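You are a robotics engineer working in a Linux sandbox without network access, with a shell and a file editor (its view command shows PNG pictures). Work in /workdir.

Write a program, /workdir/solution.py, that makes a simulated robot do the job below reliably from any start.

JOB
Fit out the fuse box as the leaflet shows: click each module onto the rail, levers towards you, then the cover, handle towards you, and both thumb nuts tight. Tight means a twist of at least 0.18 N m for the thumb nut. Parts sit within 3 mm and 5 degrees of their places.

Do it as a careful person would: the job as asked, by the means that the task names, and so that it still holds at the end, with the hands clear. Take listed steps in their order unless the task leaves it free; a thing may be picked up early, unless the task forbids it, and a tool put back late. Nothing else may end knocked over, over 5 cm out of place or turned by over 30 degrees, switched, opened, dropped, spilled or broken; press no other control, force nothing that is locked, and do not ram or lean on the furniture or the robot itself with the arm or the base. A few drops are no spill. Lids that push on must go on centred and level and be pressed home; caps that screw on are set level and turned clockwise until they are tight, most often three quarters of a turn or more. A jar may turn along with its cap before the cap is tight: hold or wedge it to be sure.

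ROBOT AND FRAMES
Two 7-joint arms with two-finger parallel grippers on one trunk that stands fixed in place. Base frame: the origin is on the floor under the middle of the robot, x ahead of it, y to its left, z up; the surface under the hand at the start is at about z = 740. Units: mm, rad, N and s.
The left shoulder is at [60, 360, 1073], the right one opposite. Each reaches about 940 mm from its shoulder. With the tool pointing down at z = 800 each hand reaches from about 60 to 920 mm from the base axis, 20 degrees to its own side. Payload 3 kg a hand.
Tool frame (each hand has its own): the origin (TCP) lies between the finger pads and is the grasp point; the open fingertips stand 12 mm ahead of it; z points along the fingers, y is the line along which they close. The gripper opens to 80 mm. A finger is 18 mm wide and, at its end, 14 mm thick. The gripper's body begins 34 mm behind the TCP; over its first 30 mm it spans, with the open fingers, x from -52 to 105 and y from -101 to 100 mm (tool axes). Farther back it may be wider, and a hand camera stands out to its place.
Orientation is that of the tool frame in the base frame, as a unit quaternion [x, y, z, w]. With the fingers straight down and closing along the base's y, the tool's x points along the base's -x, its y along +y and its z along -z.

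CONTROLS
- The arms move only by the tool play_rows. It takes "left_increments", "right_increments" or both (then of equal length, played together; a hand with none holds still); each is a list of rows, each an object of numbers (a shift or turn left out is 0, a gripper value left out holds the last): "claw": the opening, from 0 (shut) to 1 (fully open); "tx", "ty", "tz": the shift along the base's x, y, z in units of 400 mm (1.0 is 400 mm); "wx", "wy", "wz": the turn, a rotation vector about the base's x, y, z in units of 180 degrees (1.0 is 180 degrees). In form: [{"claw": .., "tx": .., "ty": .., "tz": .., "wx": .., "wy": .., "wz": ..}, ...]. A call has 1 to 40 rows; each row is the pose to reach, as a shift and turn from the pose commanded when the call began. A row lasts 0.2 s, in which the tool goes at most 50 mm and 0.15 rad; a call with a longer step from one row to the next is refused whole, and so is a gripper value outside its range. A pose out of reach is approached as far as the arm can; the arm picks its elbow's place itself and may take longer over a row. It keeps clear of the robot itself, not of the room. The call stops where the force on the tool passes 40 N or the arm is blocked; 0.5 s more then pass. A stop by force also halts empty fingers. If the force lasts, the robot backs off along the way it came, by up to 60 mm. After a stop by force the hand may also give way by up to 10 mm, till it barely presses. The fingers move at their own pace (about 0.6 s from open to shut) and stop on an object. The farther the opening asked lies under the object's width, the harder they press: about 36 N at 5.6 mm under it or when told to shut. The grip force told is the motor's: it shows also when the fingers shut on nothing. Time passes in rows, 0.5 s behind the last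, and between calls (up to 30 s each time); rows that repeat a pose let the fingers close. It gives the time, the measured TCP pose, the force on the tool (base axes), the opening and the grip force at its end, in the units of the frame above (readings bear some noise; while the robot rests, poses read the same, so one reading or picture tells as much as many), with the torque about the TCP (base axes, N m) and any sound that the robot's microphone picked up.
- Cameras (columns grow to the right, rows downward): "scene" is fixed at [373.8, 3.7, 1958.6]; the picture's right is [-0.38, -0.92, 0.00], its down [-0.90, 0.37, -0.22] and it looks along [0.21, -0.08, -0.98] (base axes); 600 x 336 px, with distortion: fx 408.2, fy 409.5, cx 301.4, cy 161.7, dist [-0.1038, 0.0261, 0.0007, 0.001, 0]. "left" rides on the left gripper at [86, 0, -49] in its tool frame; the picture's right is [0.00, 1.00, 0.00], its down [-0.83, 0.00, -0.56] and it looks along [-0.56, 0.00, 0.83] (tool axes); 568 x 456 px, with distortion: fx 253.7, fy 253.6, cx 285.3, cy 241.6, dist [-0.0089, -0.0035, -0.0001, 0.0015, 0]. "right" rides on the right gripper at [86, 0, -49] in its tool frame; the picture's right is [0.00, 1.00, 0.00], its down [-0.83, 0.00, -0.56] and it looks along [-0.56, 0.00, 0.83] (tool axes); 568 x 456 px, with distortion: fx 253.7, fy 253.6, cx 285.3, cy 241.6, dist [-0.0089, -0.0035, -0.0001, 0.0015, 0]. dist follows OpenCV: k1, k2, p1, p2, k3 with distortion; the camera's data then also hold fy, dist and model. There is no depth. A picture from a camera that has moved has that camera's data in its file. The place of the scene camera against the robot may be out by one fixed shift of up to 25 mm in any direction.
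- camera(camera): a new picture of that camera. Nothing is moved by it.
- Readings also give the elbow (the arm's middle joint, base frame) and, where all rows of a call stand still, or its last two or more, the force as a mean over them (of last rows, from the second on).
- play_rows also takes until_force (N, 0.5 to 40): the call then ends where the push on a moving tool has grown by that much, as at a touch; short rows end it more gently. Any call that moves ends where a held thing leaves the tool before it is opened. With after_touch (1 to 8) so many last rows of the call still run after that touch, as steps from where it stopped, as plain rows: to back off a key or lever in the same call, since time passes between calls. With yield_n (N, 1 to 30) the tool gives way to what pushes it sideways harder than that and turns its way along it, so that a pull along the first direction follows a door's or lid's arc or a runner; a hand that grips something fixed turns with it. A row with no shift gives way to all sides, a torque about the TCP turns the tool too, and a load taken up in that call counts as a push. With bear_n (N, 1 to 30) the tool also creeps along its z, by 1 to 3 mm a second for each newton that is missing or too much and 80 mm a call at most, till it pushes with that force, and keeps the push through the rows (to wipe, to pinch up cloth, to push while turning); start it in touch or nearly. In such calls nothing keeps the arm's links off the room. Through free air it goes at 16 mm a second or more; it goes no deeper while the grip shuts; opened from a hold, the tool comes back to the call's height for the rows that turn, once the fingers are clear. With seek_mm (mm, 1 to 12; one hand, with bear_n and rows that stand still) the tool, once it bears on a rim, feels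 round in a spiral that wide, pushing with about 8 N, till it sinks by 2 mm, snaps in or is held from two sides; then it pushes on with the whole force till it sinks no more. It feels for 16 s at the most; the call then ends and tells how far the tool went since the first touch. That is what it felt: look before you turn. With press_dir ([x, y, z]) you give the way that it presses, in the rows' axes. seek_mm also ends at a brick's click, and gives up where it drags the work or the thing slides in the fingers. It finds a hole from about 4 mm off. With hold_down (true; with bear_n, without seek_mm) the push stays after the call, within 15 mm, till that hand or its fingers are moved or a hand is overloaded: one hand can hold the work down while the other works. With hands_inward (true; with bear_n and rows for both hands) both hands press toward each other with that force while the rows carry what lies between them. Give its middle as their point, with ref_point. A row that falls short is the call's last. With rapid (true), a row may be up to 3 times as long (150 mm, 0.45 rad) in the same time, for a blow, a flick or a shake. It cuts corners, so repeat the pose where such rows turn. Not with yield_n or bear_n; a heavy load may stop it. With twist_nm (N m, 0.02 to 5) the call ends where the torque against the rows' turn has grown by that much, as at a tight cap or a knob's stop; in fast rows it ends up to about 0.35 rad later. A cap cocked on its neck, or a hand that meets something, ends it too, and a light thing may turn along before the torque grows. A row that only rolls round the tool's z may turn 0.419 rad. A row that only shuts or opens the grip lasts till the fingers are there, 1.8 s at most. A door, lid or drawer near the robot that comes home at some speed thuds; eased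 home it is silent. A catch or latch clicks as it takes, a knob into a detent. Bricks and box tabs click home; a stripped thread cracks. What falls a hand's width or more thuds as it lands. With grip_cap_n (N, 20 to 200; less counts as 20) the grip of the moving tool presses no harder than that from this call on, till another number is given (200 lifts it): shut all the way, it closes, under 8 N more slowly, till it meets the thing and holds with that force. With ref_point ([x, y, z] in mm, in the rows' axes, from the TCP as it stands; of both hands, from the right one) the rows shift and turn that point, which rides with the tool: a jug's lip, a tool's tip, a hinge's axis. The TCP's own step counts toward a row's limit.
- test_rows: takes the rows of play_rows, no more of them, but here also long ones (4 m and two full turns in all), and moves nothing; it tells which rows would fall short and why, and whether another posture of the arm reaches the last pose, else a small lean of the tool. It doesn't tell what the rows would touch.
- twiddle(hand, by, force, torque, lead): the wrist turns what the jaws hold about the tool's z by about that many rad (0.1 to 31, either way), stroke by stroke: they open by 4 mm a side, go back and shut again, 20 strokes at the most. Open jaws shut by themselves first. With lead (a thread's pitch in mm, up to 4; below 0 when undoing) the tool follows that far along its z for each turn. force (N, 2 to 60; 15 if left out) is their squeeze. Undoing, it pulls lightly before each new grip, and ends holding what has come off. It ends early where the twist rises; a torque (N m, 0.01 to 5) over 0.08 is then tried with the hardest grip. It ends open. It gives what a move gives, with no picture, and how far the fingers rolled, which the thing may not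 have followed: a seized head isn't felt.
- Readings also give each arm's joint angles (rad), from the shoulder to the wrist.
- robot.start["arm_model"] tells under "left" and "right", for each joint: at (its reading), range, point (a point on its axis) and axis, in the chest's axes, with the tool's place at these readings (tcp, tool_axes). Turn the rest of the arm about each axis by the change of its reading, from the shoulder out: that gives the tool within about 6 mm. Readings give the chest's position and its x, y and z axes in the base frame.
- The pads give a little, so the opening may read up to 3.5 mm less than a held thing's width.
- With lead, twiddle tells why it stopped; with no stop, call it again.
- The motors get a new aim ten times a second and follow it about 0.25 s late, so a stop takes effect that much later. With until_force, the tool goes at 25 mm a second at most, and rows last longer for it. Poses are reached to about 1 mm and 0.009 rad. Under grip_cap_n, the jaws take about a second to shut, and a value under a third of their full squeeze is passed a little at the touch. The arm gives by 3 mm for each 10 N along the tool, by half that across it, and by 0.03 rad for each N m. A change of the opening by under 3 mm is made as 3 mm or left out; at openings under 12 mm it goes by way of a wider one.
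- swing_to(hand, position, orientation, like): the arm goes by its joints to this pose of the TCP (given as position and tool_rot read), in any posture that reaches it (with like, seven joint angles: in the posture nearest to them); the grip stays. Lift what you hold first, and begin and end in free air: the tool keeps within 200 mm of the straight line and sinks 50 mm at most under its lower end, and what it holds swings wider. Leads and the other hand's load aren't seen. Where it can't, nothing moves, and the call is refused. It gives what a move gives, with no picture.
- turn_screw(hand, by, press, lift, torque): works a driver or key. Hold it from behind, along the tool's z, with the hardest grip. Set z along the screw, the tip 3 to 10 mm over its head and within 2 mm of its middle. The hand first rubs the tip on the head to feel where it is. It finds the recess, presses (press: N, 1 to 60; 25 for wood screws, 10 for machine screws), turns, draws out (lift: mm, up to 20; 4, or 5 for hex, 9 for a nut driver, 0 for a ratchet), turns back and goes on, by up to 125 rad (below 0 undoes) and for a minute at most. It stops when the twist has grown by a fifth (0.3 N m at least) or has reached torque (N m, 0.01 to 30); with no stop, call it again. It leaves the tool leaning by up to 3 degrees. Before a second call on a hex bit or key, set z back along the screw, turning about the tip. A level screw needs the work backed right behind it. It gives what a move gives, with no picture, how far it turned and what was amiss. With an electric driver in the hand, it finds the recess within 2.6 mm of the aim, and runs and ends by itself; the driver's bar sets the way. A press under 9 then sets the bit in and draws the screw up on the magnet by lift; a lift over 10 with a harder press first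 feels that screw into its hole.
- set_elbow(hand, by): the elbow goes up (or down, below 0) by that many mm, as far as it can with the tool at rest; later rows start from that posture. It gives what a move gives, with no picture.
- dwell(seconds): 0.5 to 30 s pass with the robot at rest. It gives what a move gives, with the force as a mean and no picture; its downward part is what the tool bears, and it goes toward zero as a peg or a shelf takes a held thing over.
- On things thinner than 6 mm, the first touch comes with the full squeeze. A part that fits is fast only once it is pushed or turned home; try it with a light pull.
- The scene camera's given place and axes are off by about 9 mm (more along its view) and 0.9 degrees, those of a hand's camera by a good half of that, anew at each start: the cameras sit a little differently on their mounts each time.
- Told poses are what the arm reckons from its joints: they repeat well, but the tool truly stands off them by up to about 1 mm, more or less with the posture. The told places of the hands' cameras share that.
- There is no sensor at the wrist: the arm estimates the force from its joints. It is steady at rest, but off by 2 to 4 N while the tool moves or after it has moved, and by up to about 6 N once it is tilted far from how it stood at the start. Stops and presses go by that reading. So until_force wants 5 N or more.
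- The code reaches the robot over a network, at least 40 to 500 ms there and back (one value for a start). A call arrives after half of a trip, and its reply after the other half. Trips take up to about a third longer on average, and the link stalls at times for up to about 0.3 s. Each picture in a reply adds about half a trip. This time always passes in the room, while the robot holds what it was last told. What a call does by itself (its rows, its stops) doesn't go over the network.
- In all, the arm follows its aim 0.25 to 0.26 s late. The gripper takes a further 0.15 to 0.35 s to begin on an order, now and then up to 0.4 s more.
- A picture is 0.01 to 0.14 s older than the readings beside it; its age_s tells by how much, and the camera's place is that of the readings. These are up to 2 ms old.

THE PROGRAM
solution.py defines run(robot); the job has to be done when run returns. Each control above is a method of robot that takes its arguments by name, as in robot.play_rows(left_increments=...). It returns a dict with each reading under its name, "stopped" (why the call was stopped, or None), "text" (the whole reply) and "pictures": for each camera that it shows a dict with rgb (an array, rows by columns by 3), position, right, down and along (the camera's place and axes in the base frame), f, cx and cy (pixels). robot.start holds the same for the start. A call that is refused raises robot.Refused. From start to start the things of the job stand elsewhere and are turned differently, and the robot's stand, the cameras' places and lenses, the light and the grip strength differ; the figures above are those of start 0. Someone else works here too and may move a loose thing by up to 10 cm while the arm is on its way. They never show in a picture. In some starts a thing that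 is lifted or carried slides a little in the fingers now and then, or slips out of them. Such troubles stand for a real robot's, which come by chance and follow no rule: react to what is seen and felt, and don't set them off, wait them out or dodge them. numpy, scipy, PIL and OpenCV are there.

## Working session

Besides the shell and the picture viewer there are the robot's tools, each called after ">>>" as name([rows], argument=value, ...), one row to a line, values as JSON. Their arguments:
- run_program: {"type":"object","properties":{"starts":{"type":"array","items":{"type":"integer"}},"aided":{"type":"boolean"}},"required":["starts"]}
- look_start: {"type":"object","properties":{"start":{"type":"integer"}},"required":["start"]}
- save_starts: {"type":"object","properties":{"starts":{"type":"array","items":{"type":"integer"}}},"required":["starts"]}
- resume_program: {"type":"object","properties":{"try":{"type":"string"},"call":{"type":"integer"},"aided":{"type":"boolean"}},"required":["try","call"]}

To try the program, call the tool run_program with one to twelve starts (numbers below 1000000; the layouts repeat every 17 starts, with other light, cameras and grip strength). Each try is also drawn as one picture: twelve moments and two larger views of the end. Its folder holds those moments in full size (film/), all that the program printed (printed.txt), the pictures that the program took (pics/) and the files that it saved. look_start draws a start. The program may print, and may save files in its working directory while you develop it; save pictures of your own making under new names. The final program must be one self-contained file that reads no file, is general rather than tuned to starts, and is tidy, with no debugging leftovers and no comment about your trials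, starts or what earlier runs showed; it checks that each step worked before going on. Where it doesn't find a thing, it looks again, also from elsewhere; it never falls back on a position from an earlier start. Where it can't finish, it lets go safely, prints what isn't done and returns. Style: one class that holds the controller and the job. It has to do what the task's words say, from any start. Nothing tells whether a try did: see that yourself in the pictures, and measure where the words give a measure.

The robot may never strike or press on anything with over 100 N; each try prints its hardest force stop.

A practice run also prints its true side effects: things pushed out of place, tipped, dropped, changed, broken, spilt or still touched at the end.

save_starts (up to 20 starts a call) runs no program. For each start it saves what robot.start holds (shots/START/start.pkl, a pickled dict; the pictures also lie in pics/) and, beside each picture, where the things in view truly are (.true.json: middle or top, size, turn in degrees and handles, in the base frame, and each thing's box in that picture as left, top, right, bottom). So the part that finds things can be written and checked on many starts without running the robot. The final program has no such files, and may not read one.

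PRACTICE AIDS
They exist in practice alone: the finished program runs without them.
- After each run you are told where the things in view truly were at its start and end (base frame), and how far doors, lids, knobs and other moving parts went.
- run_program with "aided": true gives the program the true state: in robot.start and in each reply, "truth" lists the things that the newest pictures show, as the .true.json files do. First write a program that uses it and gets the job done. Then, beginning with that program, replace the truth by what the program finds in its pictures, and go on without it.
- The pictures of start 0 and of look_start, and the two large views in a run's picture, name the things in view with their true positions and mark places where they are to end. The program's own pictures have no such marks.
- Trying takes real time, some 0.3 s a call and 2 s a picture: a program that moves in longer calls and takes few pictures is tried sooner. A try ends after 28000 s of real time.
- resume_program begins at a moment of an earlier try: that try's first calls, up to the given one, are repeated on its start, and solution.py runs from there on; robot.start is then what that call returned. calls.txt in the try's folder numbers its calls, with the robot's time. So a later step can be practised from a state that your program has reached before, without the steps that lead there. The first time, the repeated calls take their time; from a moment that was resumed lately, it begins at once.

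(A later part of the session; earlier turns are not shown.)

```bash
cd /workdir; ls; wc -l src/*; cat mk.sh mkfinal.sh
```

```text
dev
mk.sh
mkfinal.sh
pics
runs
shots
solution.py
src
start0
  535 src/a_head.py
  460 src/b_vision.py
  741 src/c_job.py
   34 src/debug.py
 1770 total
#!/bin/sh
cd /workdir; cat src/a_head.py src/b_vision.py src/c_job.py src/debug.py "$@" > solution.py; python3 -m py_compile solution.py; rm -rf __pycache__
#!/bin/sh
cd /workdir; cat src/a_head.py src/b_vision.py src/c_job.py | grep -v "if DEBUG" > solution.py; python3 -m py_compile solution.py; rm -rf __pycache__
```

```bash
cd /workdir; cat src/a_head.py; sed -n 1,400p src/c_job.py
```

```text
"""Fits out the fuse box: nine modules onto the rail, then the cover, then two thumb nuts.

Units are mm, N and degrees unless a name says otherwise. A pose is a 4 x 4 matrix in the
base frame. Every part is a small model of boxes and cylinders, found and measured in the
hand cameras' pictures; the same models keep the hands clear of what stands about.
"""
import functools
import itertools
from types import SimpleNamespace as Record

import cv2
import numpy as np
from numpy.linalg import inv, norm
from scipy.sparse.csgraph import dijkstra
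from scipy.spatial.transform import Rotation

TIME_LIMIT = 3600  # s, after which no new step is begun
TABLE = 740.0
CRUISE = TABLE + 180  # height of the TCP while a hand travels
AHEAD, LEFT, UP = np.eye(3)
SIDE = {"left": 1, "right": -1}

# Where the hands stand to look over the bench: x, y, z, turn and outward lean.
STATIONS = {
    "right": [(480, -520, 1000, 0, 10), (730, -500, 1000, 0, 5), (720, -200, 1000, 0, 5), (620, -140, 980, -80, 10),
              (480, -160, 1000, 0, 15), (620, -170, 980, 90, 10), (620, -480, 980, 90, 0)],
    "left": [(480, 400, 1000, 0, 10), (740, 380, 1000, 0, 5), (720, 120, 1000, 0, 5), (620, 60, 980, 80, 10),
             (480, 80, 1000, 0, 15), (620, 100, 980, -90, 10), (620, 400, 980, -90, 0)],
}

# Module: (place along the rail, thickness, middle of its pocket in the holder).
MODULES = {
    "black": (18, 17, (-58, 0)), "purple": (0, 17, (58, -22)), "blue": (-18, 17, (-58, -84)),
    "orange": (-36, 17, (-58, 84)), "yellow": (-54, 17, (58, 22)), "green": (-72, 17, (-58, 42)),
    "blank": (-90, 17, (-58, -42)), "grey": (45, 35, (58, 75)), "red": (81, 35, (58, -75)),
}
# Nut: place of its stud along the case.
NUTS = {"first nut": 140, "second nut": -140}
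NUT_TORQUE = 0.28  # N m, a safe margin over what counts as tight

# Colour: log(R/G) and log(B/G) with their tolerances, and the range of log brightness against the bench's.
PALETTE = {
    "table": (-0.18, 0.11, -0.13, 0.11, -1.1, 1.0), "white": (0.0, 0.11, 0.0, 0.11, -0.8, 2.0),
    "black": (-0.03, 0.11, 0.05, 0.12, -4.0, -0.3), "wood": (0.16, 0.12, -0.29, 0.17, -1.0, 1.0),
    "steel": (0.03, 0.11, -0.02, 0.11, -0.8, 0.2), "grey": (-0.03, 0.10, 0.055, 0.07, -1.0, 0.3),
    "red": (1.15, 0.60, -0.07, 0.30, -2.0, 2.0), "purple": (0.45, 0.30, 0.68, 0.40, -2.0, 2.0),
    "blue": (-0.50, 0.35, 0.58, 0.30, -2.0, 2.0), "orange": (0.57, 0.22, -0.92, 0.55, -2.0, 2.0),
    "yellow": (0.15, 0.20, -1.55, 0.85, -2.0, 2.0), "green": (-0.73, 0.35, -0.58, 0.30, -2.0, 2.0),
    "hole": (0.0, 0.15, 0.0, 0.15, -4.0, -0.6), "sheen": (-0.03, 0.11, 0.05, 0.12, -4.0, 0.3),
}
COLOURS = list(PALETTE)


# ---------------------------------------------------------------------------- geometry

def pose(x=0.0, y=0.0, z=0.0, yaw=0.0, pitch=0.0, roll=0.0):
    """The pose at (x, y, z), turned about z, then about its own y, then about its own x."""
    return frame(Rotation.from_euler("ZYX", [yaw, pitch, roll], degrees=True).as_matrix(), [x, y, z])


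def frame(axes, origin):
    out = np.eye(4)
    out[:3, :3], out[:3, 3] = axes, origin
    return out


def carry(at, points):
    """Points of a thing that stands at this pose, in the frame that the pose is given in."""
    return np.asarray(points, float) @ at[:3, :3].T + at[:3, 3]


def nudged(at, shift, spin=(0, 0, 0)):
    """A pose shifted, and turned about its origin by a rotation vector (rad), in base axes."""
    return frame(Rotation.from_rotvec(spin).as_matrix() @ at[:3, :3], at[:3, 3] + shift)


def shifted(at, shifts):
    """A pose with each of these shifts."""
    poses = np.repeat(at[None], len(shifts), 0)
    poses[:, :3, 3] += shifts
    return poses


def offset(at, start):
    """The shift and rotation vector (rad) that lead from one pose to another."""
    spin = Rotation.from_matrix(at[:3, :3] @ start[:3, :3].T).as_rotvec()
    return np.r_[at[:3, 3] - start[:3, 3], spin]


def similar(poses, at):
    """Which of these poses are within 25 mm and about 12 degrees of that one."""
    near = norm(poses[..., :3, 3] - at[:3, 3], axis=-1) < 25
    return near & ((poses[..., :3, :3] * at[:3, :3]).sum((-1, -2)) > 2.96)


def heading(direction):
    return np.degrees(np.arctan2(direction[1], direction[0]))


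def slant(direction):
    """Angle between a unit vector and straight up."""
    return np.degrees(np.arccos(np.clip(direction[2], -1, 1)))


def box(x, y, z, colour, form="box"):
    """A box between these bounds; a single number stands for plus and minus itself.
    It may instead be the cylinder inside them, or a bevel: a cap whose sides slope at 45 degrees."""
    spans = np.sort([s if np.ndim(s) else (-s, s) for s in (x, y, z)]).astype(float)
    return spans[:, 0], spans[:, 1], COLOURS.index(colour), form


def cylinder(x, y, radius, z, colour):
    return box((x - radius, x + radius), (y - radius, y + radius), z, colour, "cylinder")


def shape(parts):
    low, high, colour, form = (np.array(column) for column in zip(*parts))
    bounds = np.array([low.min(0), high.max(0)])
    corners = np.array([c for a, b in zip(low, high) for c in itertools.product(*zip(a, b))])
    return Record(parts=parts, low=low, high=high, colour=colour, form=form, bounds=bounds, corners=corners,
                  middle=bounds.mean(0), radius=norm(bounds[1] - bounds[0]) / 2)


def spaced(length, step, margin):
    count = max(1, round((length - 2 * margin) / step))
    return (margin + (np.arange(count) + 0.5) * (length - 2 * margin) / count) / length


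def edge_samples(model, step):
    """Points on a model's edges, and the edges' directions."""
    points, tangents = [], []
    for low, high, form in zip(model.low, model.high, model.form):
        if form == "bevel":
            low, high = low + (high - low)[2], high - (high - low)[2] * (AHEAD + LEFT)
        size = high - low
        ends = [(0, 1) if s > 0.3 else (1,) for s in size]
        if form == "cylinder":
            angles = spaced(np.pi * size[0], min(step, size[0] / 3), 0) * 2 * np.pi
            for angle, top in itertools.product(angles, ends[2]):
                points.append(low + size * [0.5 + np.cos(angle) / 2, 0.5 + np.sin(angle) / 2, top])
                tangents.append([-np.sin(angle), np.cos(angle), 0])
            continue
        for axis in np.flatnonzero(size > 4):
            for share in itertools.product(*[spaced(size[a], step, 1) if a == axis else ends[a] for a in range(3)]):
                points.append(low + size * share)
                tangents.append(np.eye(3)[axis])
    return np.array(points), np.array(tangents)


def skin_samples(model, step):
    """Points on a model's outside in random order, their normals and their colours.
    A normal's length is the point's weight: its area, with rare colours counting for more."""
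    points, normals, colours = [], [], []
    for low, high, colour, curved in zip(model.low, model.high, model.colour, model.form == "cylinder"):
        size = high - low
        for axis, end in itertools.product(range(3), (0, 1)):
            shares = list(itertools.product(*[[end] if a == axis else spaced(size[a], step, 0) for a in range(3)]))
            area = size.prod() / size[axis] / len(shares)
            for share in np.array(shares, float):
                normal, outward = np.eye(3)[axis] * (2 * end - 1), np.r_[2 * share[:2] - 1, 0]
                if curved:
                    share[:2] = 0.5 + outward[:2] / max(1.15, 1.15 * norm(outward)) / 2
                    normal = normal if axis == 2 else outward / norm(outward)
                point = low + size * share
                covered = ((point + 0.02 * normal > model.low) & (point + 0.02 * normal < model.high)).all(1).any()
                if area > step ** 2 / 6 and (curved or not covered):
                    points.append(point)
                    normals.append(normal * area)
                    colours.append(colour)
    normals, colours = np.array(normals), np.array(colours)
    areas = np.bincount(colours, norm(normals, axis=1))
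    normals /= np.sqrt(areas[colours] * areas.sum())[:, None]
    order = np.random.default_rng(0).permutation(len(points))
    return np.array(points)[order], normals[order], colours[order]


def slabs(low, high, origin, scales):
    """Where rays (given by their components' reciprocals) enter and leave boxes, for each axis."""
    a, b = (np.ascontiguousarray((bound - origin).T, np.float32)[..., None] * scales[:, None] for bound in (low, high))
    return np.minimum(a, b), np.maximum(a, b)


def cast(model, origin, rays):
    """The rays that meet a model: their numbers, and each hit's distance in ray lengths, colour and face."""
    scales = np.ascontiguousarray(1 / np.where(rays == 0, 1e-9, rays).T, np.float32)
    enter, leave = slabs(*model.bounds[:, None], origin, scales)
    near = np.flatnonzero(np.maximum(enter.max(0), 0) < leave.min(0))
    if not len(near):
        return near, near, near, near
    enter, leave = slabs(model.low, model.high, origin, scales.take(near, 1))
    flat = rays[near, :2]
    for i in np.flatnonzero(model.form == "cylinder"):
        radius = (model.high[i, 0] - model.low[i, 0]) / 2
        away = origin[:2] - model.low[i, :2] - radius
        a, b = (flat ** 2).sum(1) + 1e-9, flat @ away
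        square = b * b - a * (away @ away - radius ** 2)
        root = np.sqrt(np.maximum(square, 0))
        enter[:2, i], leave[:2, i] = np.where(square > 0, (-b - root) / a, np.inf), (root - b) / a
    for i in np.flatnonzero(model.form == "bevel"):
        slopes = np.array([AHEAD, -AHEAD, LEFT, -LEFT]) + UP
        rates = slopes @ rays[near].T + 1e-9
        crossings = (np.r_[model.high[i, 0], -model.low[i, 0], model.high[i, 1], -model.low[i, 1]]
                     + model.low[i, 2] - slopes @ origin)[:, None] / rates
        enter[2, i] = np.maximum(enter[2, i], np.where(rates < 0, crossings, -np.inf).max(0))
        leave[2, i] = np.minimum(leave[2, i], np.where(rates > 0, crossings, np.inf).min(0))
    hits = enter.max(0)
    hits[(hits > leave.min(0)) | (hits < 0)] = np.inf
    part, each = hits.argmin(0), np.arange(len(near))
    return near, hits[part, each], model.colour[part], enter[:, part, each].argmax(0)


def gap(model, at, other, other_at, shifts=((0, 0, 0),)):
    """A lower bound on the distance between two models, taken as boxes, with the first one
    at each of these shifts. Below 0 they overlap."""
    there = inv(at) @ other_at
    own, theirs = np.eye(3), there[:3, :3].T
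    crossed = np.cross(own[:, None], theirs[None]).reshape(-1, 3)
    crossed = crossed[norm(crossed, axis=1) > 0.1]
    axes = np.vstack([own, theirs, crossed / norm(crossed, axis=1)[:, None]]).T
    middles = (model.low + model.high) / 2 @ axes, carry(there, (other.low + other.high) / 2) @ axes
    radii = (model.high - model.low) / 2 @ np.abs(axes), (other.high - other.low) / 2 @ np.abs(theirs @ axes)
    apart = (shifts @ at[:3, :3] @ axes)[:, None, None] + (middles[0][:, None] - middles[1])
    return (np.abs(apart) - (radii[0][:, None] + radii[1])).max(3).min((1, 2))


def underside(model, poses):
    """How high a model's lowest point is at each of these poses."""
    up = poses[..., 2, :3]
    return poses[..., 2, 3] + (up @ (model.low + model.high).T - np.abs(up) @ (model.high - model.low).T).min(-1) / 2


# ------------------------------------------------------------------------------ models

def part_model(parts, step, anchor, anchor_colour, rests):
    """A model that can be looked for. The anchor is a point inside a patch of telling colour;
    rests are the ways in which the thing can lie."""
    model = shape(parts)
    model.edges, model.skin = edge_samples(model, step / 3), skin_samples(model, step)
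    model.anchor, model.anchor_colour, model.rests = np.array(anchor, float), COLOURS.index(anchor_colour), rests
    return model


def module_model(name):
    """Origin under the middle, x along the length with the lever towards -x, z up."""
    half, colour = MODULES[name][1] / 2, "white" if name == "blank" else name
    parts = [box(40, half, (6, 46), "white"), box(22.5, half, (46, 66), colour),
             box(22.5, half, (66, 68), colour, "bevel")]
    for s in (1, -1):
        parts += [box((18 * s, 40 * s), half, (4, 9), "white"), box((20 * s, 39.9 * s), half - 3, (0, 9), "white")]
    if name != "blank":
        parts += [box((-15, -7.3), half - 1.8, (68, 75), colour), box((3, 18.5), half - 2, (68, 68.05), "white")]
    rests = [pose(), pose(roll=90), pose(roll=-90), pose(pitch=90), pose(pitch=-90), pose(roll=180)]
    anchor = ((0, 0, 34), "white") if name in ("blank", "black", "grey") else ((-8, 0, 60), colour)
    return part_model(parts, 9, *anchor, rests)


def case_model():
    """Origin under the middle of the board, x away from the front, y along the rail."""
    parts = [box(92, 180, (0, 13), "wood"), box(72, 160, (13, 17.5), "white"), box(17.3, 111, (17.5, 25), "steel")]
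    for s in (1, -1):
        parts += [box((69.3 * s, 72 * s), 160, (13, 65.5), "white"), box(72, (157.3 * s, 160 * s), (13, 65.5), "white"),
                  cylinder(0, 140 * s, 8, (17.5, 65.5), "white"), cylinder(0, 140 * s, 2.5, (65.5, 79), "steel"),
                  box((54, 66), (10 * s, 110 * s), (17.5, 35), "blue" if s > 0 else "green"),
                  box((56, 64), (13 * s, 107 * s), (35, 40), "wood")]
    for name, (y, thickness, _) in MODULES.items():
        half, colour = thickness / 2 - 2, "white" if name == "blank" else name
        parts += [box(9.7, (y - half, y + half), (25, 25.05), colour),
                  box((42.5, 51), (y - half, y + half), (17.5, 17.55), colour)]
    return part_model(parts, 16, (0, 81, 25), "red", [pose()])


def cover_model():
    """Origin under the middle, axes as those of the case when it is on."""
    parts = [box((-58.5, -44.5), 40, (9, 29.5), "sheen")]
    for s in (1, -1):
        parts += [box((23.3 * s, 76.5 * s), 164.5, (6, 9), "white"), box(23.3, (100 * s, 164.5 * s), (6, 9), "white"),
                  box((73.5 * s, 76.5 * s), 164.5, (0, 6), "white"), box(76.5, (161.5 * s, 164.5 * s), (0, 6), "white"),
                  cylinder(0, 140 * s, 4, (9, 9.05), "hole")]
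    return part_model(parts, 14, (50, 0, 8), "white", [pose()])


def holder_model():
    parts = [box(108, 103, (0, 6), "sheen")]
    for _, thickness, (x, y) in MODULES.values():
        half = thickness / 2 + 1
        for s in (1, -1):
            parts += [box((x - 44, x + 44), (y + half * s, y + (half + 3) * s), (6, 24), "sheen"),
                      box((x + 41 * s, x + 44 * s), (y - half, y + half), (6, 24), "sheen")]
    return part_model(parts, 18, (0, 0, 3), "sheen", [pose()])


@functools.cache
def hand_model(opening, margin=0.0, berth=0.0):
    """Fingers (grown by margin), body, camera and wrist (grown by berth), in the tool frame."""
    parts = [box(30, 103, (-126, -34), "white"), box((30, 108), 28, (-80, -34), "black"),
             box((-52, -30), 25, (-95, -52), "white"), box(55, 55, (-165, -126), "white"),
< truncated lines 297-672 >
            reply = {**self.robot.dwell(seconds=0.5), "stopped": str(refusal)}
        self.readings = {**self.readings, **reply}
        if self.load:
            self.where[self.load.name] = self.tool() @ inv(self.load.grip)
        return self.readings

    def reading(self, name):
        return np.asarray(self.readings[f"{self.hand}_{name}"], float)

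    def tool(self):
        return frame(Rotation.from_quat(self.reading("tool_rot")).as_matrix(), self.reading("position"))

    def rows(self, poses, start, claw=None):
        """The arguments that make the hand at work go from a start through these poses."""
        units = [400] * 3 + [np.pi] * 3
        rows = [dict(zip(("tx", "ty", "tz", "wx", "wy", "wz"), (offset(at, start) / units).tolist())) for at in poses]
        return {self.hand + "_increments": [row if claw is None else {**row, "claw": claw / 80} for row in rows]}

    def holding(self):
        return -5 < self.reading("grip_width") - self.load.width < 4

    def check_load(self):
        if self.load and not self.holding():
            raise Setback(f"the {self.load.name} has slipped out")

    def check_arrival(self, end, stopped):
        if stopped or norm(offset(self.tool(), end)[:3]) > 20:
            raise Setback(f"the {self.hand} hand didn't get through: {stopped or 'out of reach'}")

    def play(self, poses, claw=None, **options):
        """Takes the tool through these poses, one for each row. Returns why it was stopped, if it was."""
        start = self.tool()
        for first in range(0, len(poses), 40):
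            stopped = self.order("play_rows", **self.rows(poses[first:first + 40], start, claw), **options)["stopped"]
            if DEBUG: trace_move(self, poses[min(first + 39, len(poses) - 1)], options)
            self.check_load()
            if stopped:
                return stopped
            start = poses[min(first + 40, len(poses)) - 1]
        return None

    def move(self, *stops, claw=None, step=45):
        """Goes through free air, straight from stop to stop."""
        stopped = self.play(course([self.tool(), *stops], min(step, 35) if self.load else step, 0.14), claw)
        self.check_arrival(stops[-1], stopped)

    def headroom(self, tool):
        """How far the hand at this pose, and its load, stay from the things known and from the bench's clutter."""
        bodies = [(hand_model(80), tool)]
        if self.load:
            bodies.append((MODELS[self.load.name], tool @ inv(self.load.grip)))
        others = self.others(self.load and self.load.name)
        return min(min(self.room(model, at, others)[0], underside(model, at) - TABLE - 85) for model, at in bodies)

    def swing(self, end, angles, splits=3):
        """Goes by the joints to a pose with these joint angles. Goes in two legs where the robot
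        declines to do it in one, and by a higher way where the direct one is close."""
        arm, line = self.arms[self.hand], np.linspace(self.reading("joint angles"), angles, 13)
        tools = linkage(arm, line)[0]
        room = np.array([self.headroom(tool) for tool in tools])
        if room.min() < min(room[0], room[-1], 20) - 5:
            by_way_of = nudged(tools[room.argmin()], 70 * UP - 40 * AHEAD)
            (there,), (strain,) = solve_arm(arm, by_way_of, line[[room.argmin()]])
            if DEBUG: print("    via", room.round(), by_way_of[:3, 3], strain)
            if splits and np.isfinite(strain):
                self.swing(by_way_of, there, splits - 1)
                return self.swing(end, angles, splits - 1)
            if room.min() < min(room[0], room[-1], 0):
                raise Setback(f"there is no free way for the {self.hand} hand")
        stopped = self.order("swing_to", hand=self.hand, position=end[:3, 3].tolist(), like=angles.tolist(),
                             orientation=Rotation.from_matrix(end[:3, :3]).as_quat().tolist())["stopped"]
        if DEBUG: trace_move(self, end, f"swing {angles} got {self.reading('joint angles')} {stopped or ''}")
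        self.check_load()
        if stopped and splits and np.abs(self.reading("joint angles") - line[0]).max() < 0.03:
            self.swing(tools[6], line[6], splits - 1)
            return self.swing(end, angles, splits - 1)
        self.check_arrival(end, stopped)

    def travel(self, *stops, claw=None):
        """Goes up, across and down to the first of these poses, in a posture that leads on to the others."""
        start, top = self.tool(), raised(stops[0])
        if raised(start)[2, 3] > start[2, 3] + 10 or claw and abs(claw - self.reading("grip_width")) > 2:
            self.play(course([start, raised(start)], 35, 0.14), claw)
        try:
            angles, strain = joints_along(self.arms[self.hand], [top, *stops])
            if np.isfinite(strain):
                self.swing(top, angles)
            if np.isinf(strain) or len(stops) > 1 and not self.within_reach(*stops):
                raise Setback(f"the {self.hand} hand can't reach there")
        except Setback:
            if not self.load or self.holding():
                self.shunned += [(self.hand, at) for at in stops]
            raise
        if top[2, 3] > stops[0][2, 3] + 1:
            self.move(stops[0])

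    def feel_to(self, *stops, step=5):
        """Goes slowly from stop to stop, or to a touch on the way; returns how far short it ends."""
        for _ in range(5):
            before = self.tool()
            stopped = self.play(course([before, *stops], step, 0.05), until_force=8)
            short, stops = norm(offset(stops[-1], self.tool())[:3]), stops[-1:]
            if not stopped or short < 1 or norm(offset(self.tool(), before)[:3]) < 1.5:
                break
        return short

    def jaws(self, opening):
        self.play([self.tool()] * 2, opening)

    def use(self, hand):
        """Makes this the hand at work, after the other one has gone aside."""
        if self.hand not in (None, hand):
            self.park()
        self.hand = hand

    def park(self):
        self.travel(pose(400, 560 * SIDE[self.hand], 1050, pitch=180), claw=80)

    def within_reach(self, *stops):
        """Whether the arm, as it stands, can go straight along these poses."""
        text = self.robot.test_rows(**self.rows(course([self.tool(), *stops], 45, 0.14)[-40:], self.tool()))["text"]
        if DEBUG and "short" in text: print("    test_rows:", [line[:300] for line in text.split("\n") if "short" in line])
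        return "fall short" not in text

    # ----------------------------------------------------------------------- planning

    def others(self, name):
        return [other for other in self.where if other != name]

    def loose(self, name):
        return [other for other in self.others(name) if other in HOMES and other not in self.fitted]

    def rest_places(self, name):
        """Poses in which a part could be put down on the bench: away from other things, and well within reach."""
        spots = np.mgrid[330:720:30, -520:521:40, TABLE:TABLE + 1].reshape(3, -1).T
        room = np.full(len(spots), 140.0)
        for other in self.others(name):
            local = carry(inv(self.where[other]), spots)
            outside = local - np.clip(local, *MODELS[other].bounds)
            room = np.minimum(room, norm(outside[:, np.abs(self.where[other][2, :3]) < 0.9], axis=1))
        merit = room - norm((spots[:, :2] - [500, 0]) * [1, 0.5], axis=1) / 4 - 1000 * ~self.on_bench(spots, 70)
        places = []
        for _ in range(9):
            spot = spots[merit.argmax()]
            merit[norm(spots - spot, axis=1) < 85] = -np.inf
            for rest, yaw in itertools.product(MODELS[name].rests[:5], range(0, 360, 45)):
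                at = pose(yaw=yaw) @ rest
                places.append(nudged(at, spot - middle(name, at) * [1, 1, 0] - lowest(name, at) * UP))
        return places

    def clearance(self, name, at, grasp):
        """How much room the other things leave the hand to take or leave a part at this pose."""
        tool, others = at @ grasp.grip, self.others(name)
        top, back, _ = (at[:3, 3] - tool[:3, 3] for at in approach(tool))
        way_in = [top, back + 40 * UP, back, back / 2, 0 * back]
        return min(self.room(hand_model(grasp.opening, berth=3), tool, others, way_in).min(),
                   self.room(hand_model(grasp.width, berth=3), tool, others, np.outer((0, 15, 45), UP)).min())

    def awkwardness(self, hand, tools):
        """The effort of these tool poses, and more for those that are like one that didn't work out."""
        return effort(hand, tools) + sum(6 * similar(tools, at) for which, at in self.shunned if which == hand)

    def hold_costs(self, places, holds):
        """The tool pose and the cost of each hold (columns) at each place of a part (rows), on a bare bench."""
        hands = np.array([hand for hand, _ in holds])
        openings = np.array([grasp.opening for _, grasp in holds])
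        tools = places[:, None] @ np.array([grasp.grip for _, grasp in holds])
        cost = np.tile([grasp.toll + 0.1 * (hand != self.hand) for hand, grasp in holds], (len(places), 1))
        for hand in SIDE:
            cost[:, hands == hand] += self.awkwardness(hand, tools[:, hands == hand])
        for opening in set(openings):
            same = openings == opening
            cost[:, same] += tightness(underside(hand_model(opening, berth=3), tools[:, same]) - TABLE)
        return tools, cost

    def route(self, name, direct):
        """Plans how a part gets home, if need be by way of the bench and the other hand. Returns the
        first leg: the hand, its grasp and the pose to take the part to. None if there is no way."""
        if not self.load and self.room(MODELS[name], self.where[name], self.loose(name), [10 * UP, 30 * UP]).min() < -2:
            return None
        homes = [self.where["case"] @ HOMES[name] @ turn for turn in ALIKE[name]]
        places = np.array([self.where[name], *homes, *self.rest_places(name)])
        is_home = (np.arange(len(places)) > 0) & (np.arange(len(places)) <= len(homes))
        holds = [(self.hand, self.load)] if self.load else []
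        holds += itertools.product(SIDE, grasps_of(name))
        hands = np.array([hand for hand, _ in holds])
        tools, cost = self.hold_costs(places, holds)
        cost += norm(places[:, :2, 3] - homes[0][:2, 3], axis=1)[:, None] / 2000
        cost[is_home] += np.where([grasp.final for _, grasp in holds], (lean_of(tools[is_home]) / 10) ** 2, np.inf)
        weighed, tested = set(), set()
        if self.on_stud(name):
            cost[0] += np.where([grasp.final for _, grasp in holds], 0, np.inf)
        if self.load:
            cost[0], cost[0, 0] = np.inf, 0
            weighed, tested = {(0, 0)}, {(0, 0)}
        for _ in range(3000):
            chain = cheapest_chain(cost, is_home, direct)
            if chain is None or len(tested) > 100:
                break
            fresh = set(chain) - weighed
            for place, hold in fresh:
                if place > len(homes) and self.room(MODELS[name], places[place], self.others(name))[0] < 15:
                    cost[place] = np.inf
                cost[place, hold] += tightness(self.clearance(name, places[place], holds[hold][1]))
            weighed |= fresh
            if fresh:
                continue
            untested = set(chain) - tested
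            for place, hold in untested:
                strain = joints_along(self.arms[hands[hold]], approach(tools[place, hold]))[1]
                cost[similar(tools, tools[place, hold]) & (hands == hands[hold])] += min(max(strain - 0.5, 0), 3)
                cost[place, hold] += 0 if np.isfinite(strain) else np.inf
            tested |= untested
            if not untested:
                if DEBUG: trace_plan(self, name, chain, places, holds, tools, cost, (len(weighed), len(tested)))
                place, hold = chain[1]
                return Record(hand=holds[hold][0], grasp=holds[hold][1], place=places[place],
                              turn=ALIKE[name][place - 1] if is_home[place] else None)
        return None

    def presses(self, name):
        """Hands and tool poses with which the fingertips can press on a part that lies flat, the easiest first."""
        at, fingers = self.where[name], hand_model(12, berth=3)
        tools = [pose(*carry(at, spot), yaw, 180 + lean) @ pose(9 * np.sign(lean), 0, -12)
                 for spot, facing in SPOTS[name] if at[2, :3] @ facing > 0.85
                 for yaw in range(0, 360, 20) for lean in range(-60, 61, 15)]
        ways = [(self.awkwardness(hand, tool), hand, tool) for hand in SIDE for tool in tools]
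        ways.sort(key=lambda way: way[0])
        return [(hand, tool) for cost, hand, tool in ways if np.isfinite(cost) and underside(fingers, tool) > TABLE + 3
                and self.room(fingers, tool, self.others(name), np.outer((0, 30, 80, 160), UP)).min() > 2]

    def best_to_take(self, name, shifts, tolls):
        """Which of these shifts, each with its toll, brings a part to where it is easiest to take."""
        places = shifted(self.where[name], shifts)
        holds = list(itertools.product(SIDE, grasps_of(name)))
        cost = self.hold_costs(places, holds)[1] + tolls[:, None]
        best, least = None, np.inf
        for place, hold in zip(*np.unravel_index(np.argsort(cost, None)[:8000], cost.shape)):
            if cost[place, hold] >= least:
                break
            total = cost[place, hold] + tightness(self.clearance(name, places[place], holds[hold][1]) - 6)
            if total < least:
                best, least = place, total
        return best

    def drags(self, name):
        """Plans a path on which a part slides to where it can be taken. Returns ways to begin it, the
        longest first: the hand, its pose with the fingertips on the part, and the shifts to go through."""
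        at, others, presses = self.where[name], self.others(name), self.presses(name)[:40]
        cells = 20.0 * np.mgrid[-13:14, -13:14, :1].reshape(3, -1).T
        gaps = np.array([self.room(MODELS[name], at, [other], cells) for other in others])
        free = (gaps > np.minimum(gaps[:, [len(cells) // 2]], 3) - 0.5).all(0)
        free &= self.on_bench(middle(name, at) + cells, 50)
        free[len(cells) // 2] = True
        cells, room = cells[free], gaps.min(0)[free].clip(0)
        start = norm(cells, axis=1).argmin()
        serves = np.array([np.isfinite(effort(hand, shifted(tool, cells)))
                           & (self.room(hand_model(12, berth=3), tool, others, cells) > 2) for hand, tool in presses])
        steps = norm(cells[:, None] - cells, axis=2)
        lengths, before = dijkstra(steps * (steps < 30) * (1 + 5 / (room + 2)) * np.where(serves.any(0), 1, 5),
                                   indices=start, return_predecessors=True)
        path = [self.best_to_take(name, cells, np.where(lengths > 0, lengths / 60, np.inf))]
        if path[0] is None:
```

```bash
cd /workdir; sed -n 295,535p src/a_head.py
```

```text
    parts = [box(30, 103, (-126, -34), "white"), box((30, 108), 28, (-80, -34), "black"),
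             box((-52, -30), 25, (-95, -52), "white"), box(55, 55, (-165, -126), "white"),
             box(70, 70, (-280, -165), "white")]
    parts = [(low - berth, high + berth, *rest) for low, high, *rest in parts]
    for s in (1, -1):
        pad = opening / 2
        parts += [box(9 + margin, ((pad - margin) * s, (pad + 15 + margin) * s), (-7, 12 + margin), "black"),
                  box(10.5 + margin, ((pad + 2 - margin) * s, (pad + 21 + margin) * s), (-17, -7), "white"),
                  box(10.5 + margin, ((pad + 2 - margin) * s, (pad + 27 + margin) * s), (-34, -17), "white")]
    return shape(parts)


def nut_model():
    """Origin under the brass collar, z up."""
    parts = [cylinder(0, 0, 12.6, (4, 17), "sheen"), cylinder(0, 0, 8, (0, 4), "wood"),
             cylinder(0, 0, 3.1, (-0.05, 17.05), "hole")]
    model = part_model(parts, 5, (0, 0, 10), "sheen", [pose(), pose(roll=90), pose(roll=180)])
    model.skin = skin_samples(shape(parts[:1]), 5)
    return model


def leaflet_model():
    """A wedge, in the axes of its sloping face, with the origin in the middle of its front edge."""
    parts = [box((0, depth), 210, (0, height), "white") for depth, height in ((25, 306), (80, 235), (140, 160))]
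    model = part_model(parts, 30, (2, 0, 14), "white", [pose(pitch=30)])
    model.edges = edge_samples(shape([box((0, 0.1), 210, (0, 306), "white")]), 10)
    return model


MODELS = {**{name: module_model(name) for name in MODULES}, **{name: nut_model() for name in NUTS},
          "case": case_model(), "cover": cover_model(), "holder": holder_model(), "leaflet": leaflet_model()}

# Where each part belongs, against the case, and the turns after which it is the same as before.
HOMES = {**{name: pose(0, y, 19) for name, (y, _, _) in MODULES.items()}, "cover": pose(0, 0, 59.5),
         **{name: pose(0, y, 68.5) for name, y in NUTS.items()}}
ALIKE = {**{name: [pose()] for name in HOMES}, "blank": [pose(), pose(yaw=180)],
         **{name: [pose(yaw=yaw) for yaw in range(0, 360, 30)] for name in NUTS}}

# Where fingertips can press on a part to slide it, and the way that each such spot faces.
SPOTS = {**{name: [((0, s * MODULES[name][1] / 2, 26), s * LEFT) for s in (1, -1)] for name in MODULES},
         **{name: [((0, 0, 17), UP)] for name in NUTS},
         "cover": [((x, y, 9), UP) for x, y in ((50, 0), (-50, 80), (-50, -80))]}


def assembly_model(names):
    """The case with these parts in their places. Only what shows from above counts as its skin."""
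    parts = [(low + HOMES[name][:3, 3], high + HOMES[name][:3, 3], *rest)
             for name in names for low, high, *rest in MODELS[name].parts]
    model = part_model(MODELS["case"].parts + parts, 16, (0, 81, 85 if "red" in names else 25), "red", [pose()])
    points, normals, _ = model.skin
    which, far, _, _ = cast(model, 3000 * UP, points + 9 * unit(normals) - 3000 * UP)
    model.skin = [np.delete(column, which[far < 1], 0) for column in model.skin]
    return model


def misfit(name, at, other_at):
    """How far the corners of a thing stand apart at two poses."""
    corners = MODELS[name].corners
    return norm(carry(at, corners) - carry(other_at, corners), axis=1).max()


# ------------------------------------------------------------------- grasps and postures

def pinches(name):
    """Ways to pinch a part: the point between the pads' middles, the closing line, the fingers' direction,
    the width, the play of the open fingers, a toll for awkwardness, and whether it can be fitted from there."""
    for degrees in (0, *range(12, 180, 13), *range(-12, -180, -13), 180):
        s, c = np.sin(np.radians(degrees)), np.cos(np.radians(degrees))
        pad = 9 * (abs(s) + abs(c))  # half the extent of a pad turned like this
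        if name in MODULES:
            thickness = MODULES[name][1]
            for aside in (0, 3, -3, 5, -5):
                final = abs(degrees) < 15 and abs(aside) < 4
                yield (0, aside, 49 + pad), AHEAD, (0, s, -c), 45, 13, abs(aside) / 50, final
            if 90 < abs(degrees) < 135:  # over the shoulder from behind, just under the side face
                point = 0, -np.sign(s) * (thickness / 2 - 3), 46 + (12 + 3 * abs(c)) / abs(s)
                yield point, AHEAD, (0, s, -c), 45, 13, 1.5, False
            for x, z in ((10, 58), (-10, 58), (28, 33), (-28, 33), (0, 28)):
                yield (x, 0, z), LEFT, (s, 0, -c), thickness, 9, 0.8, False
            for end, aside in itertools.product((1, -1), (0, 5, -5)):
                yield (end * (24.5 + pad), aside, 23), UP, (c, s, 0), 46, 13, 1.2, False
        elif name == "cover":
            for y in (0, 20, -20):
                yield (-51.5, y, 12 + pad), AHEAD, (0, s, -c), 14, 9, abs(y) / 20, abs(degrees) < 30
        else:
            for turn in (pose(yaw=yaw)[:3, :3] for yaw in range(0, 360, 30)):
                way = turn @ (s, 0, -c)
                yield 8.5 * UP - (3.2 + 7 * abs(s * c) / 0.5) * way, turn @ LEFT, way, 25, 15, 0, degrees == 0


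@functools.cache
def grasps_of(name):
    """Those pinches that the open hand can make without touching the part, with its camera on either side."""
    grasps = []
    for point, closing, way, width, play, toll, final in pinches(name):
        for sign in (1, -1) if name not in NUTS else (1,):
            grip = frame(np.c_[np.cross(sign * closing, way), sign * closing, way], point - 3 * np.array(way))
            hand = hand_model(width + play, berth=2)
            if gap(hand, grip, MODELS[name], np.eye(4), np.outer((0, -15, -30), way)).min() > 1.5:
                grasps.append(Record(grip=grip, width=width, opening=width + play, toll=toll, final=final))
    return grasps


def unit(vectors):
    return vectors / (norm(vectors, axis=-1, keepdims=True) + 1e-9)


def dot(a, b):
    return (a * b).sum(-1, keepdims=True)


def posture(hand, tools):
    """An arm, elbow up, at these tool poses: the wrist's distance from the shoulder, the bend of the wrist
    (below 0 it is bent backwards) and the last joint's angle from the middle of its range."""
    along = tools[..., :3, 2]
    flange = tools[..., :3, 3] - 207 * along - [60, 360 * SIDE[hand], 1073]
    forearm = unit(flange)
    outward = unit(forearm - dot(forearm, along) * along)
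    for _ in range(3):
        wrist = flange - 88 * outward
        stretch = norm(wrist, axis=-1, keepdims=True)
        dip = np.arccos(np.clip((stretch ** 2 + 393 ** 2 - 327 ** 2) / (2 * 393 * stretch), -1, 1)) + 0.21
        forearm = np.cos(dip) * unit(wrist) + np.sin(dip) * unit(wrist[..., 2:] * wrist / stretch ** 2 - UP)
        across = unit(forearm - dot(forearm, along) * along)
        outward = np.where(dot(across, outward) < -0.5, -across, across)
    twist = np.arctan2(dot(tools[..., :3, 0], np.cross(along, outward)), -dot(tools[..., :3, 0], outward))
    return (stretch[..., 0], np.degrees(np.arctan2(dot(forearm, outward), dot(forearm, along)))[..., 0],
            (SIDE[hand] * np.degrees(twist[..., 0]) + 45 + 180) % 360 - 180)


def lean_of(tools):
    return np.degrees(np.arccos(np.clip(-tools[..., 2, 2], -1, 1)))


def effort(hand, tools):
    """How awkward these tool poses are for an arm; endless where it can't take them."""
    stretch, bend, roll = posture(hand, tools)
    lean = lean_of(tools)
    from_other_arm = norm((tools[..., :2, 3] - 207 * tools[..., :2, 2]) - [60, -360 * SIDE[hand]], axis=-1)
    excesses = [lean / 50, (stretch - 660) / 32, (stretch - 700) / 6, (400 - stretch) / 80, (np.abs(roll) - 120) / 30,
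                (15 - bend) / 15, (bend - 125) / 25, (300 - from_other_arm) / 35]
    cost = (np.maximum(excesses, 0) ** 2).sum(0)
    possible = ((lean < 83) & (stretch < 717) & (stretch > 300) & (np.abs(roll) < 160) & (bend > -10)
                & (from_other_arm > 220))
    return np.where(possible, cost, np.inf)


def tightness(room):
    """A toll for a hand that has only this much room; endless where it would touch."""
    return np.where(room > 0.3, np.maximum(2.5 - room, 0) ** 2, np.inf)


def arm_of(start, hand):
    """The model of an arm that the robot tells at the start, and the pose of the chest that bears it."""
    told = {key: np.array(value, float) for key, value in start["arm_model"][hand].items()}
    return Record(**told, chest=frame(np.transpose(start["chest axes"]), start["chest position"]))


def linkage(arm, angles):
    """For rows of joint angles (rad): the tool's poses, and for each joint a point on its axis and its direction."""
    at, points, axes = np.tile(arm.chest, (len(angles), 1, 1)), [], []
    for point, axis, turns in zip(arm.point, arm.axis, (angles - arm.at).T):
        points.append(at[:, :3] @ np.r_[point, 1])
        axes.append(at[:, :3, :3] @ axis)
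        at[:, :3, :3] = at[:, :3, :3] @ Rotation.from_rotvec(np.outer(turns, axis)).as_matrix()
        at[:, :3, 3] = points[-1] - at[:, :3, :3] @ point
    return at @ frame(arm.tool_axes.T, arm.tcp), np.stack(points, 1), np.stack(axes, 1)


def solve_arm(arm, tool, angles):
    """Leads rows of joint angles to a tool pose, with the elbow up and the joints off their ends as far as
    that goes. Returns the angles and the strain that is left in them, endless where the pose isn't reached."""
    low, high = arm.range.T
    easy = low + [0.7, 0.5, -low[2], 0.7, 0.9, 0.9, 0.7], high - [0.7, 0.5, high[2], 0.4, 0.9, 0.6, 0.7]
    for _ in range(40):
        tools, points, axes = linkage(arm, angles)
        turns = Rotation.from_matrix(tool[:3, :3] @ tools[:, :3, :3].transpose(0, 2, 1)).as_rotvec()
        miss = np.c_[tool[:3, 3] - tools[:, :3, 3], 300 * turns]
        rates = np.dstack([np.cross(axes, tools[:, None, :3, 3] - points), 300 * axes])
        excess = angles - np.clip(angles, *easy)
        stiffness = (excess != 0) * np.array([4, 4, 1, 4, 4, 4, 4])
        step = np.linalg.solve(rates @ rates.transpose(0, 2, 1) + np.eye(7) * (stiffness + 1)[:, None],
                               rates @ miss[..., None] - (stiffness * excess)[..., None])[..., 0]
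        angles = angles + step / np.maximum(1, np.abs(step).max(1, keepdims=True) / 0.4)
        angles = np.clip(angles, low + [0.2, 0.15, 0.2, 0.45, 0.2, 0.2, 0.15], high - 0.15)
        if np.abs(step).max() < 0.005:
            break
    return angles, np.where(norm(miss, axis=1) < 3, (stiffness * excess ** 2).sum(1), np.inf)


def joints_along(arm, stops):
    """The easiest posture that gets along these tool poses: its joint angles at the first one, and its strain."""
    seeds = np.array([(0, 0.4, 0, 1.8, wrist, 1, roll) for wrist in (-1.5, 0, 1.5) for roll in (-2.6, -0.8, 1)])
    angles, worst = solve_arm(arm, stops[-1], seeds)
    for tool in stops[-2::-1]:
        before, (angles, strain) = angles, solve_arm(arm, tool, angles)
        worst = np.where(np.abs(angles - before).max(1) < 1.5, np.maximum(worst, strain), np.inf)
    return angles[worst.argmin()], worst.min()


def course(stops, step, turn_step):
    """Tool poses that lead straight from stop to stop."""
    poses = []
    for start, end in itertools.pairwise(stops):
        change = offset(end, start).reshape(2, 3)
        count = int(np.ceil(max(*norm(change, axis=1) / [step, turn_step], 0.01)))
        poses += [nudged(start, *change * share / count) for share in range(1, count + 1)]
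    return poses


def raised(tool):
    """A tool pose lifted to where the hand can travel, however it leans."""
    return nudged(tool, max(CRUISE - tool[2, 3], CRUISE - 60 - underside(hand_model(80), tool), 0) * UP)


def approach(tool):
    """The stops on the way down to a grasp."""
    return [raised(tool @ pose(z=-45)), tool @ pose(z=-45), tool]


def cheapest_chain(cost, is_home, direct):
    """The cheapest way to get a part from place 0 to a home, given the cost of each hold (columns) at each
    place (rows): as the (place, hold) pairs where it is taken and left. With direct it may go in one leg."""
    ahead = np.where(is_home, 0, np.inf)
    for _ in range(3):
        held = (cost + ahead[:, None]).min(0)
        ahead = np.where(is_home, 0, (cost + held).min(1) + 2.5)
        ahead[0] = np.inf
    chain, place = [], 0
    while not is_home[place] and len(chain) < 10:
        legs = cost + np.where(is_home & (not direct and not chain), np.inf, ahead)[:, None]
        hold = (cost[place] + legs.min(0)).argmin()
        chain += [(place, hold), (legs[:, hold].argmin(), hold)]
        if np.isinf(cost[chain[-2]] + legs[chain[-1]]):
            return None
        place = chain[-1][0]
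    return chain


class Setback(Exception):
    """A step didn't work out as it should have."""
```

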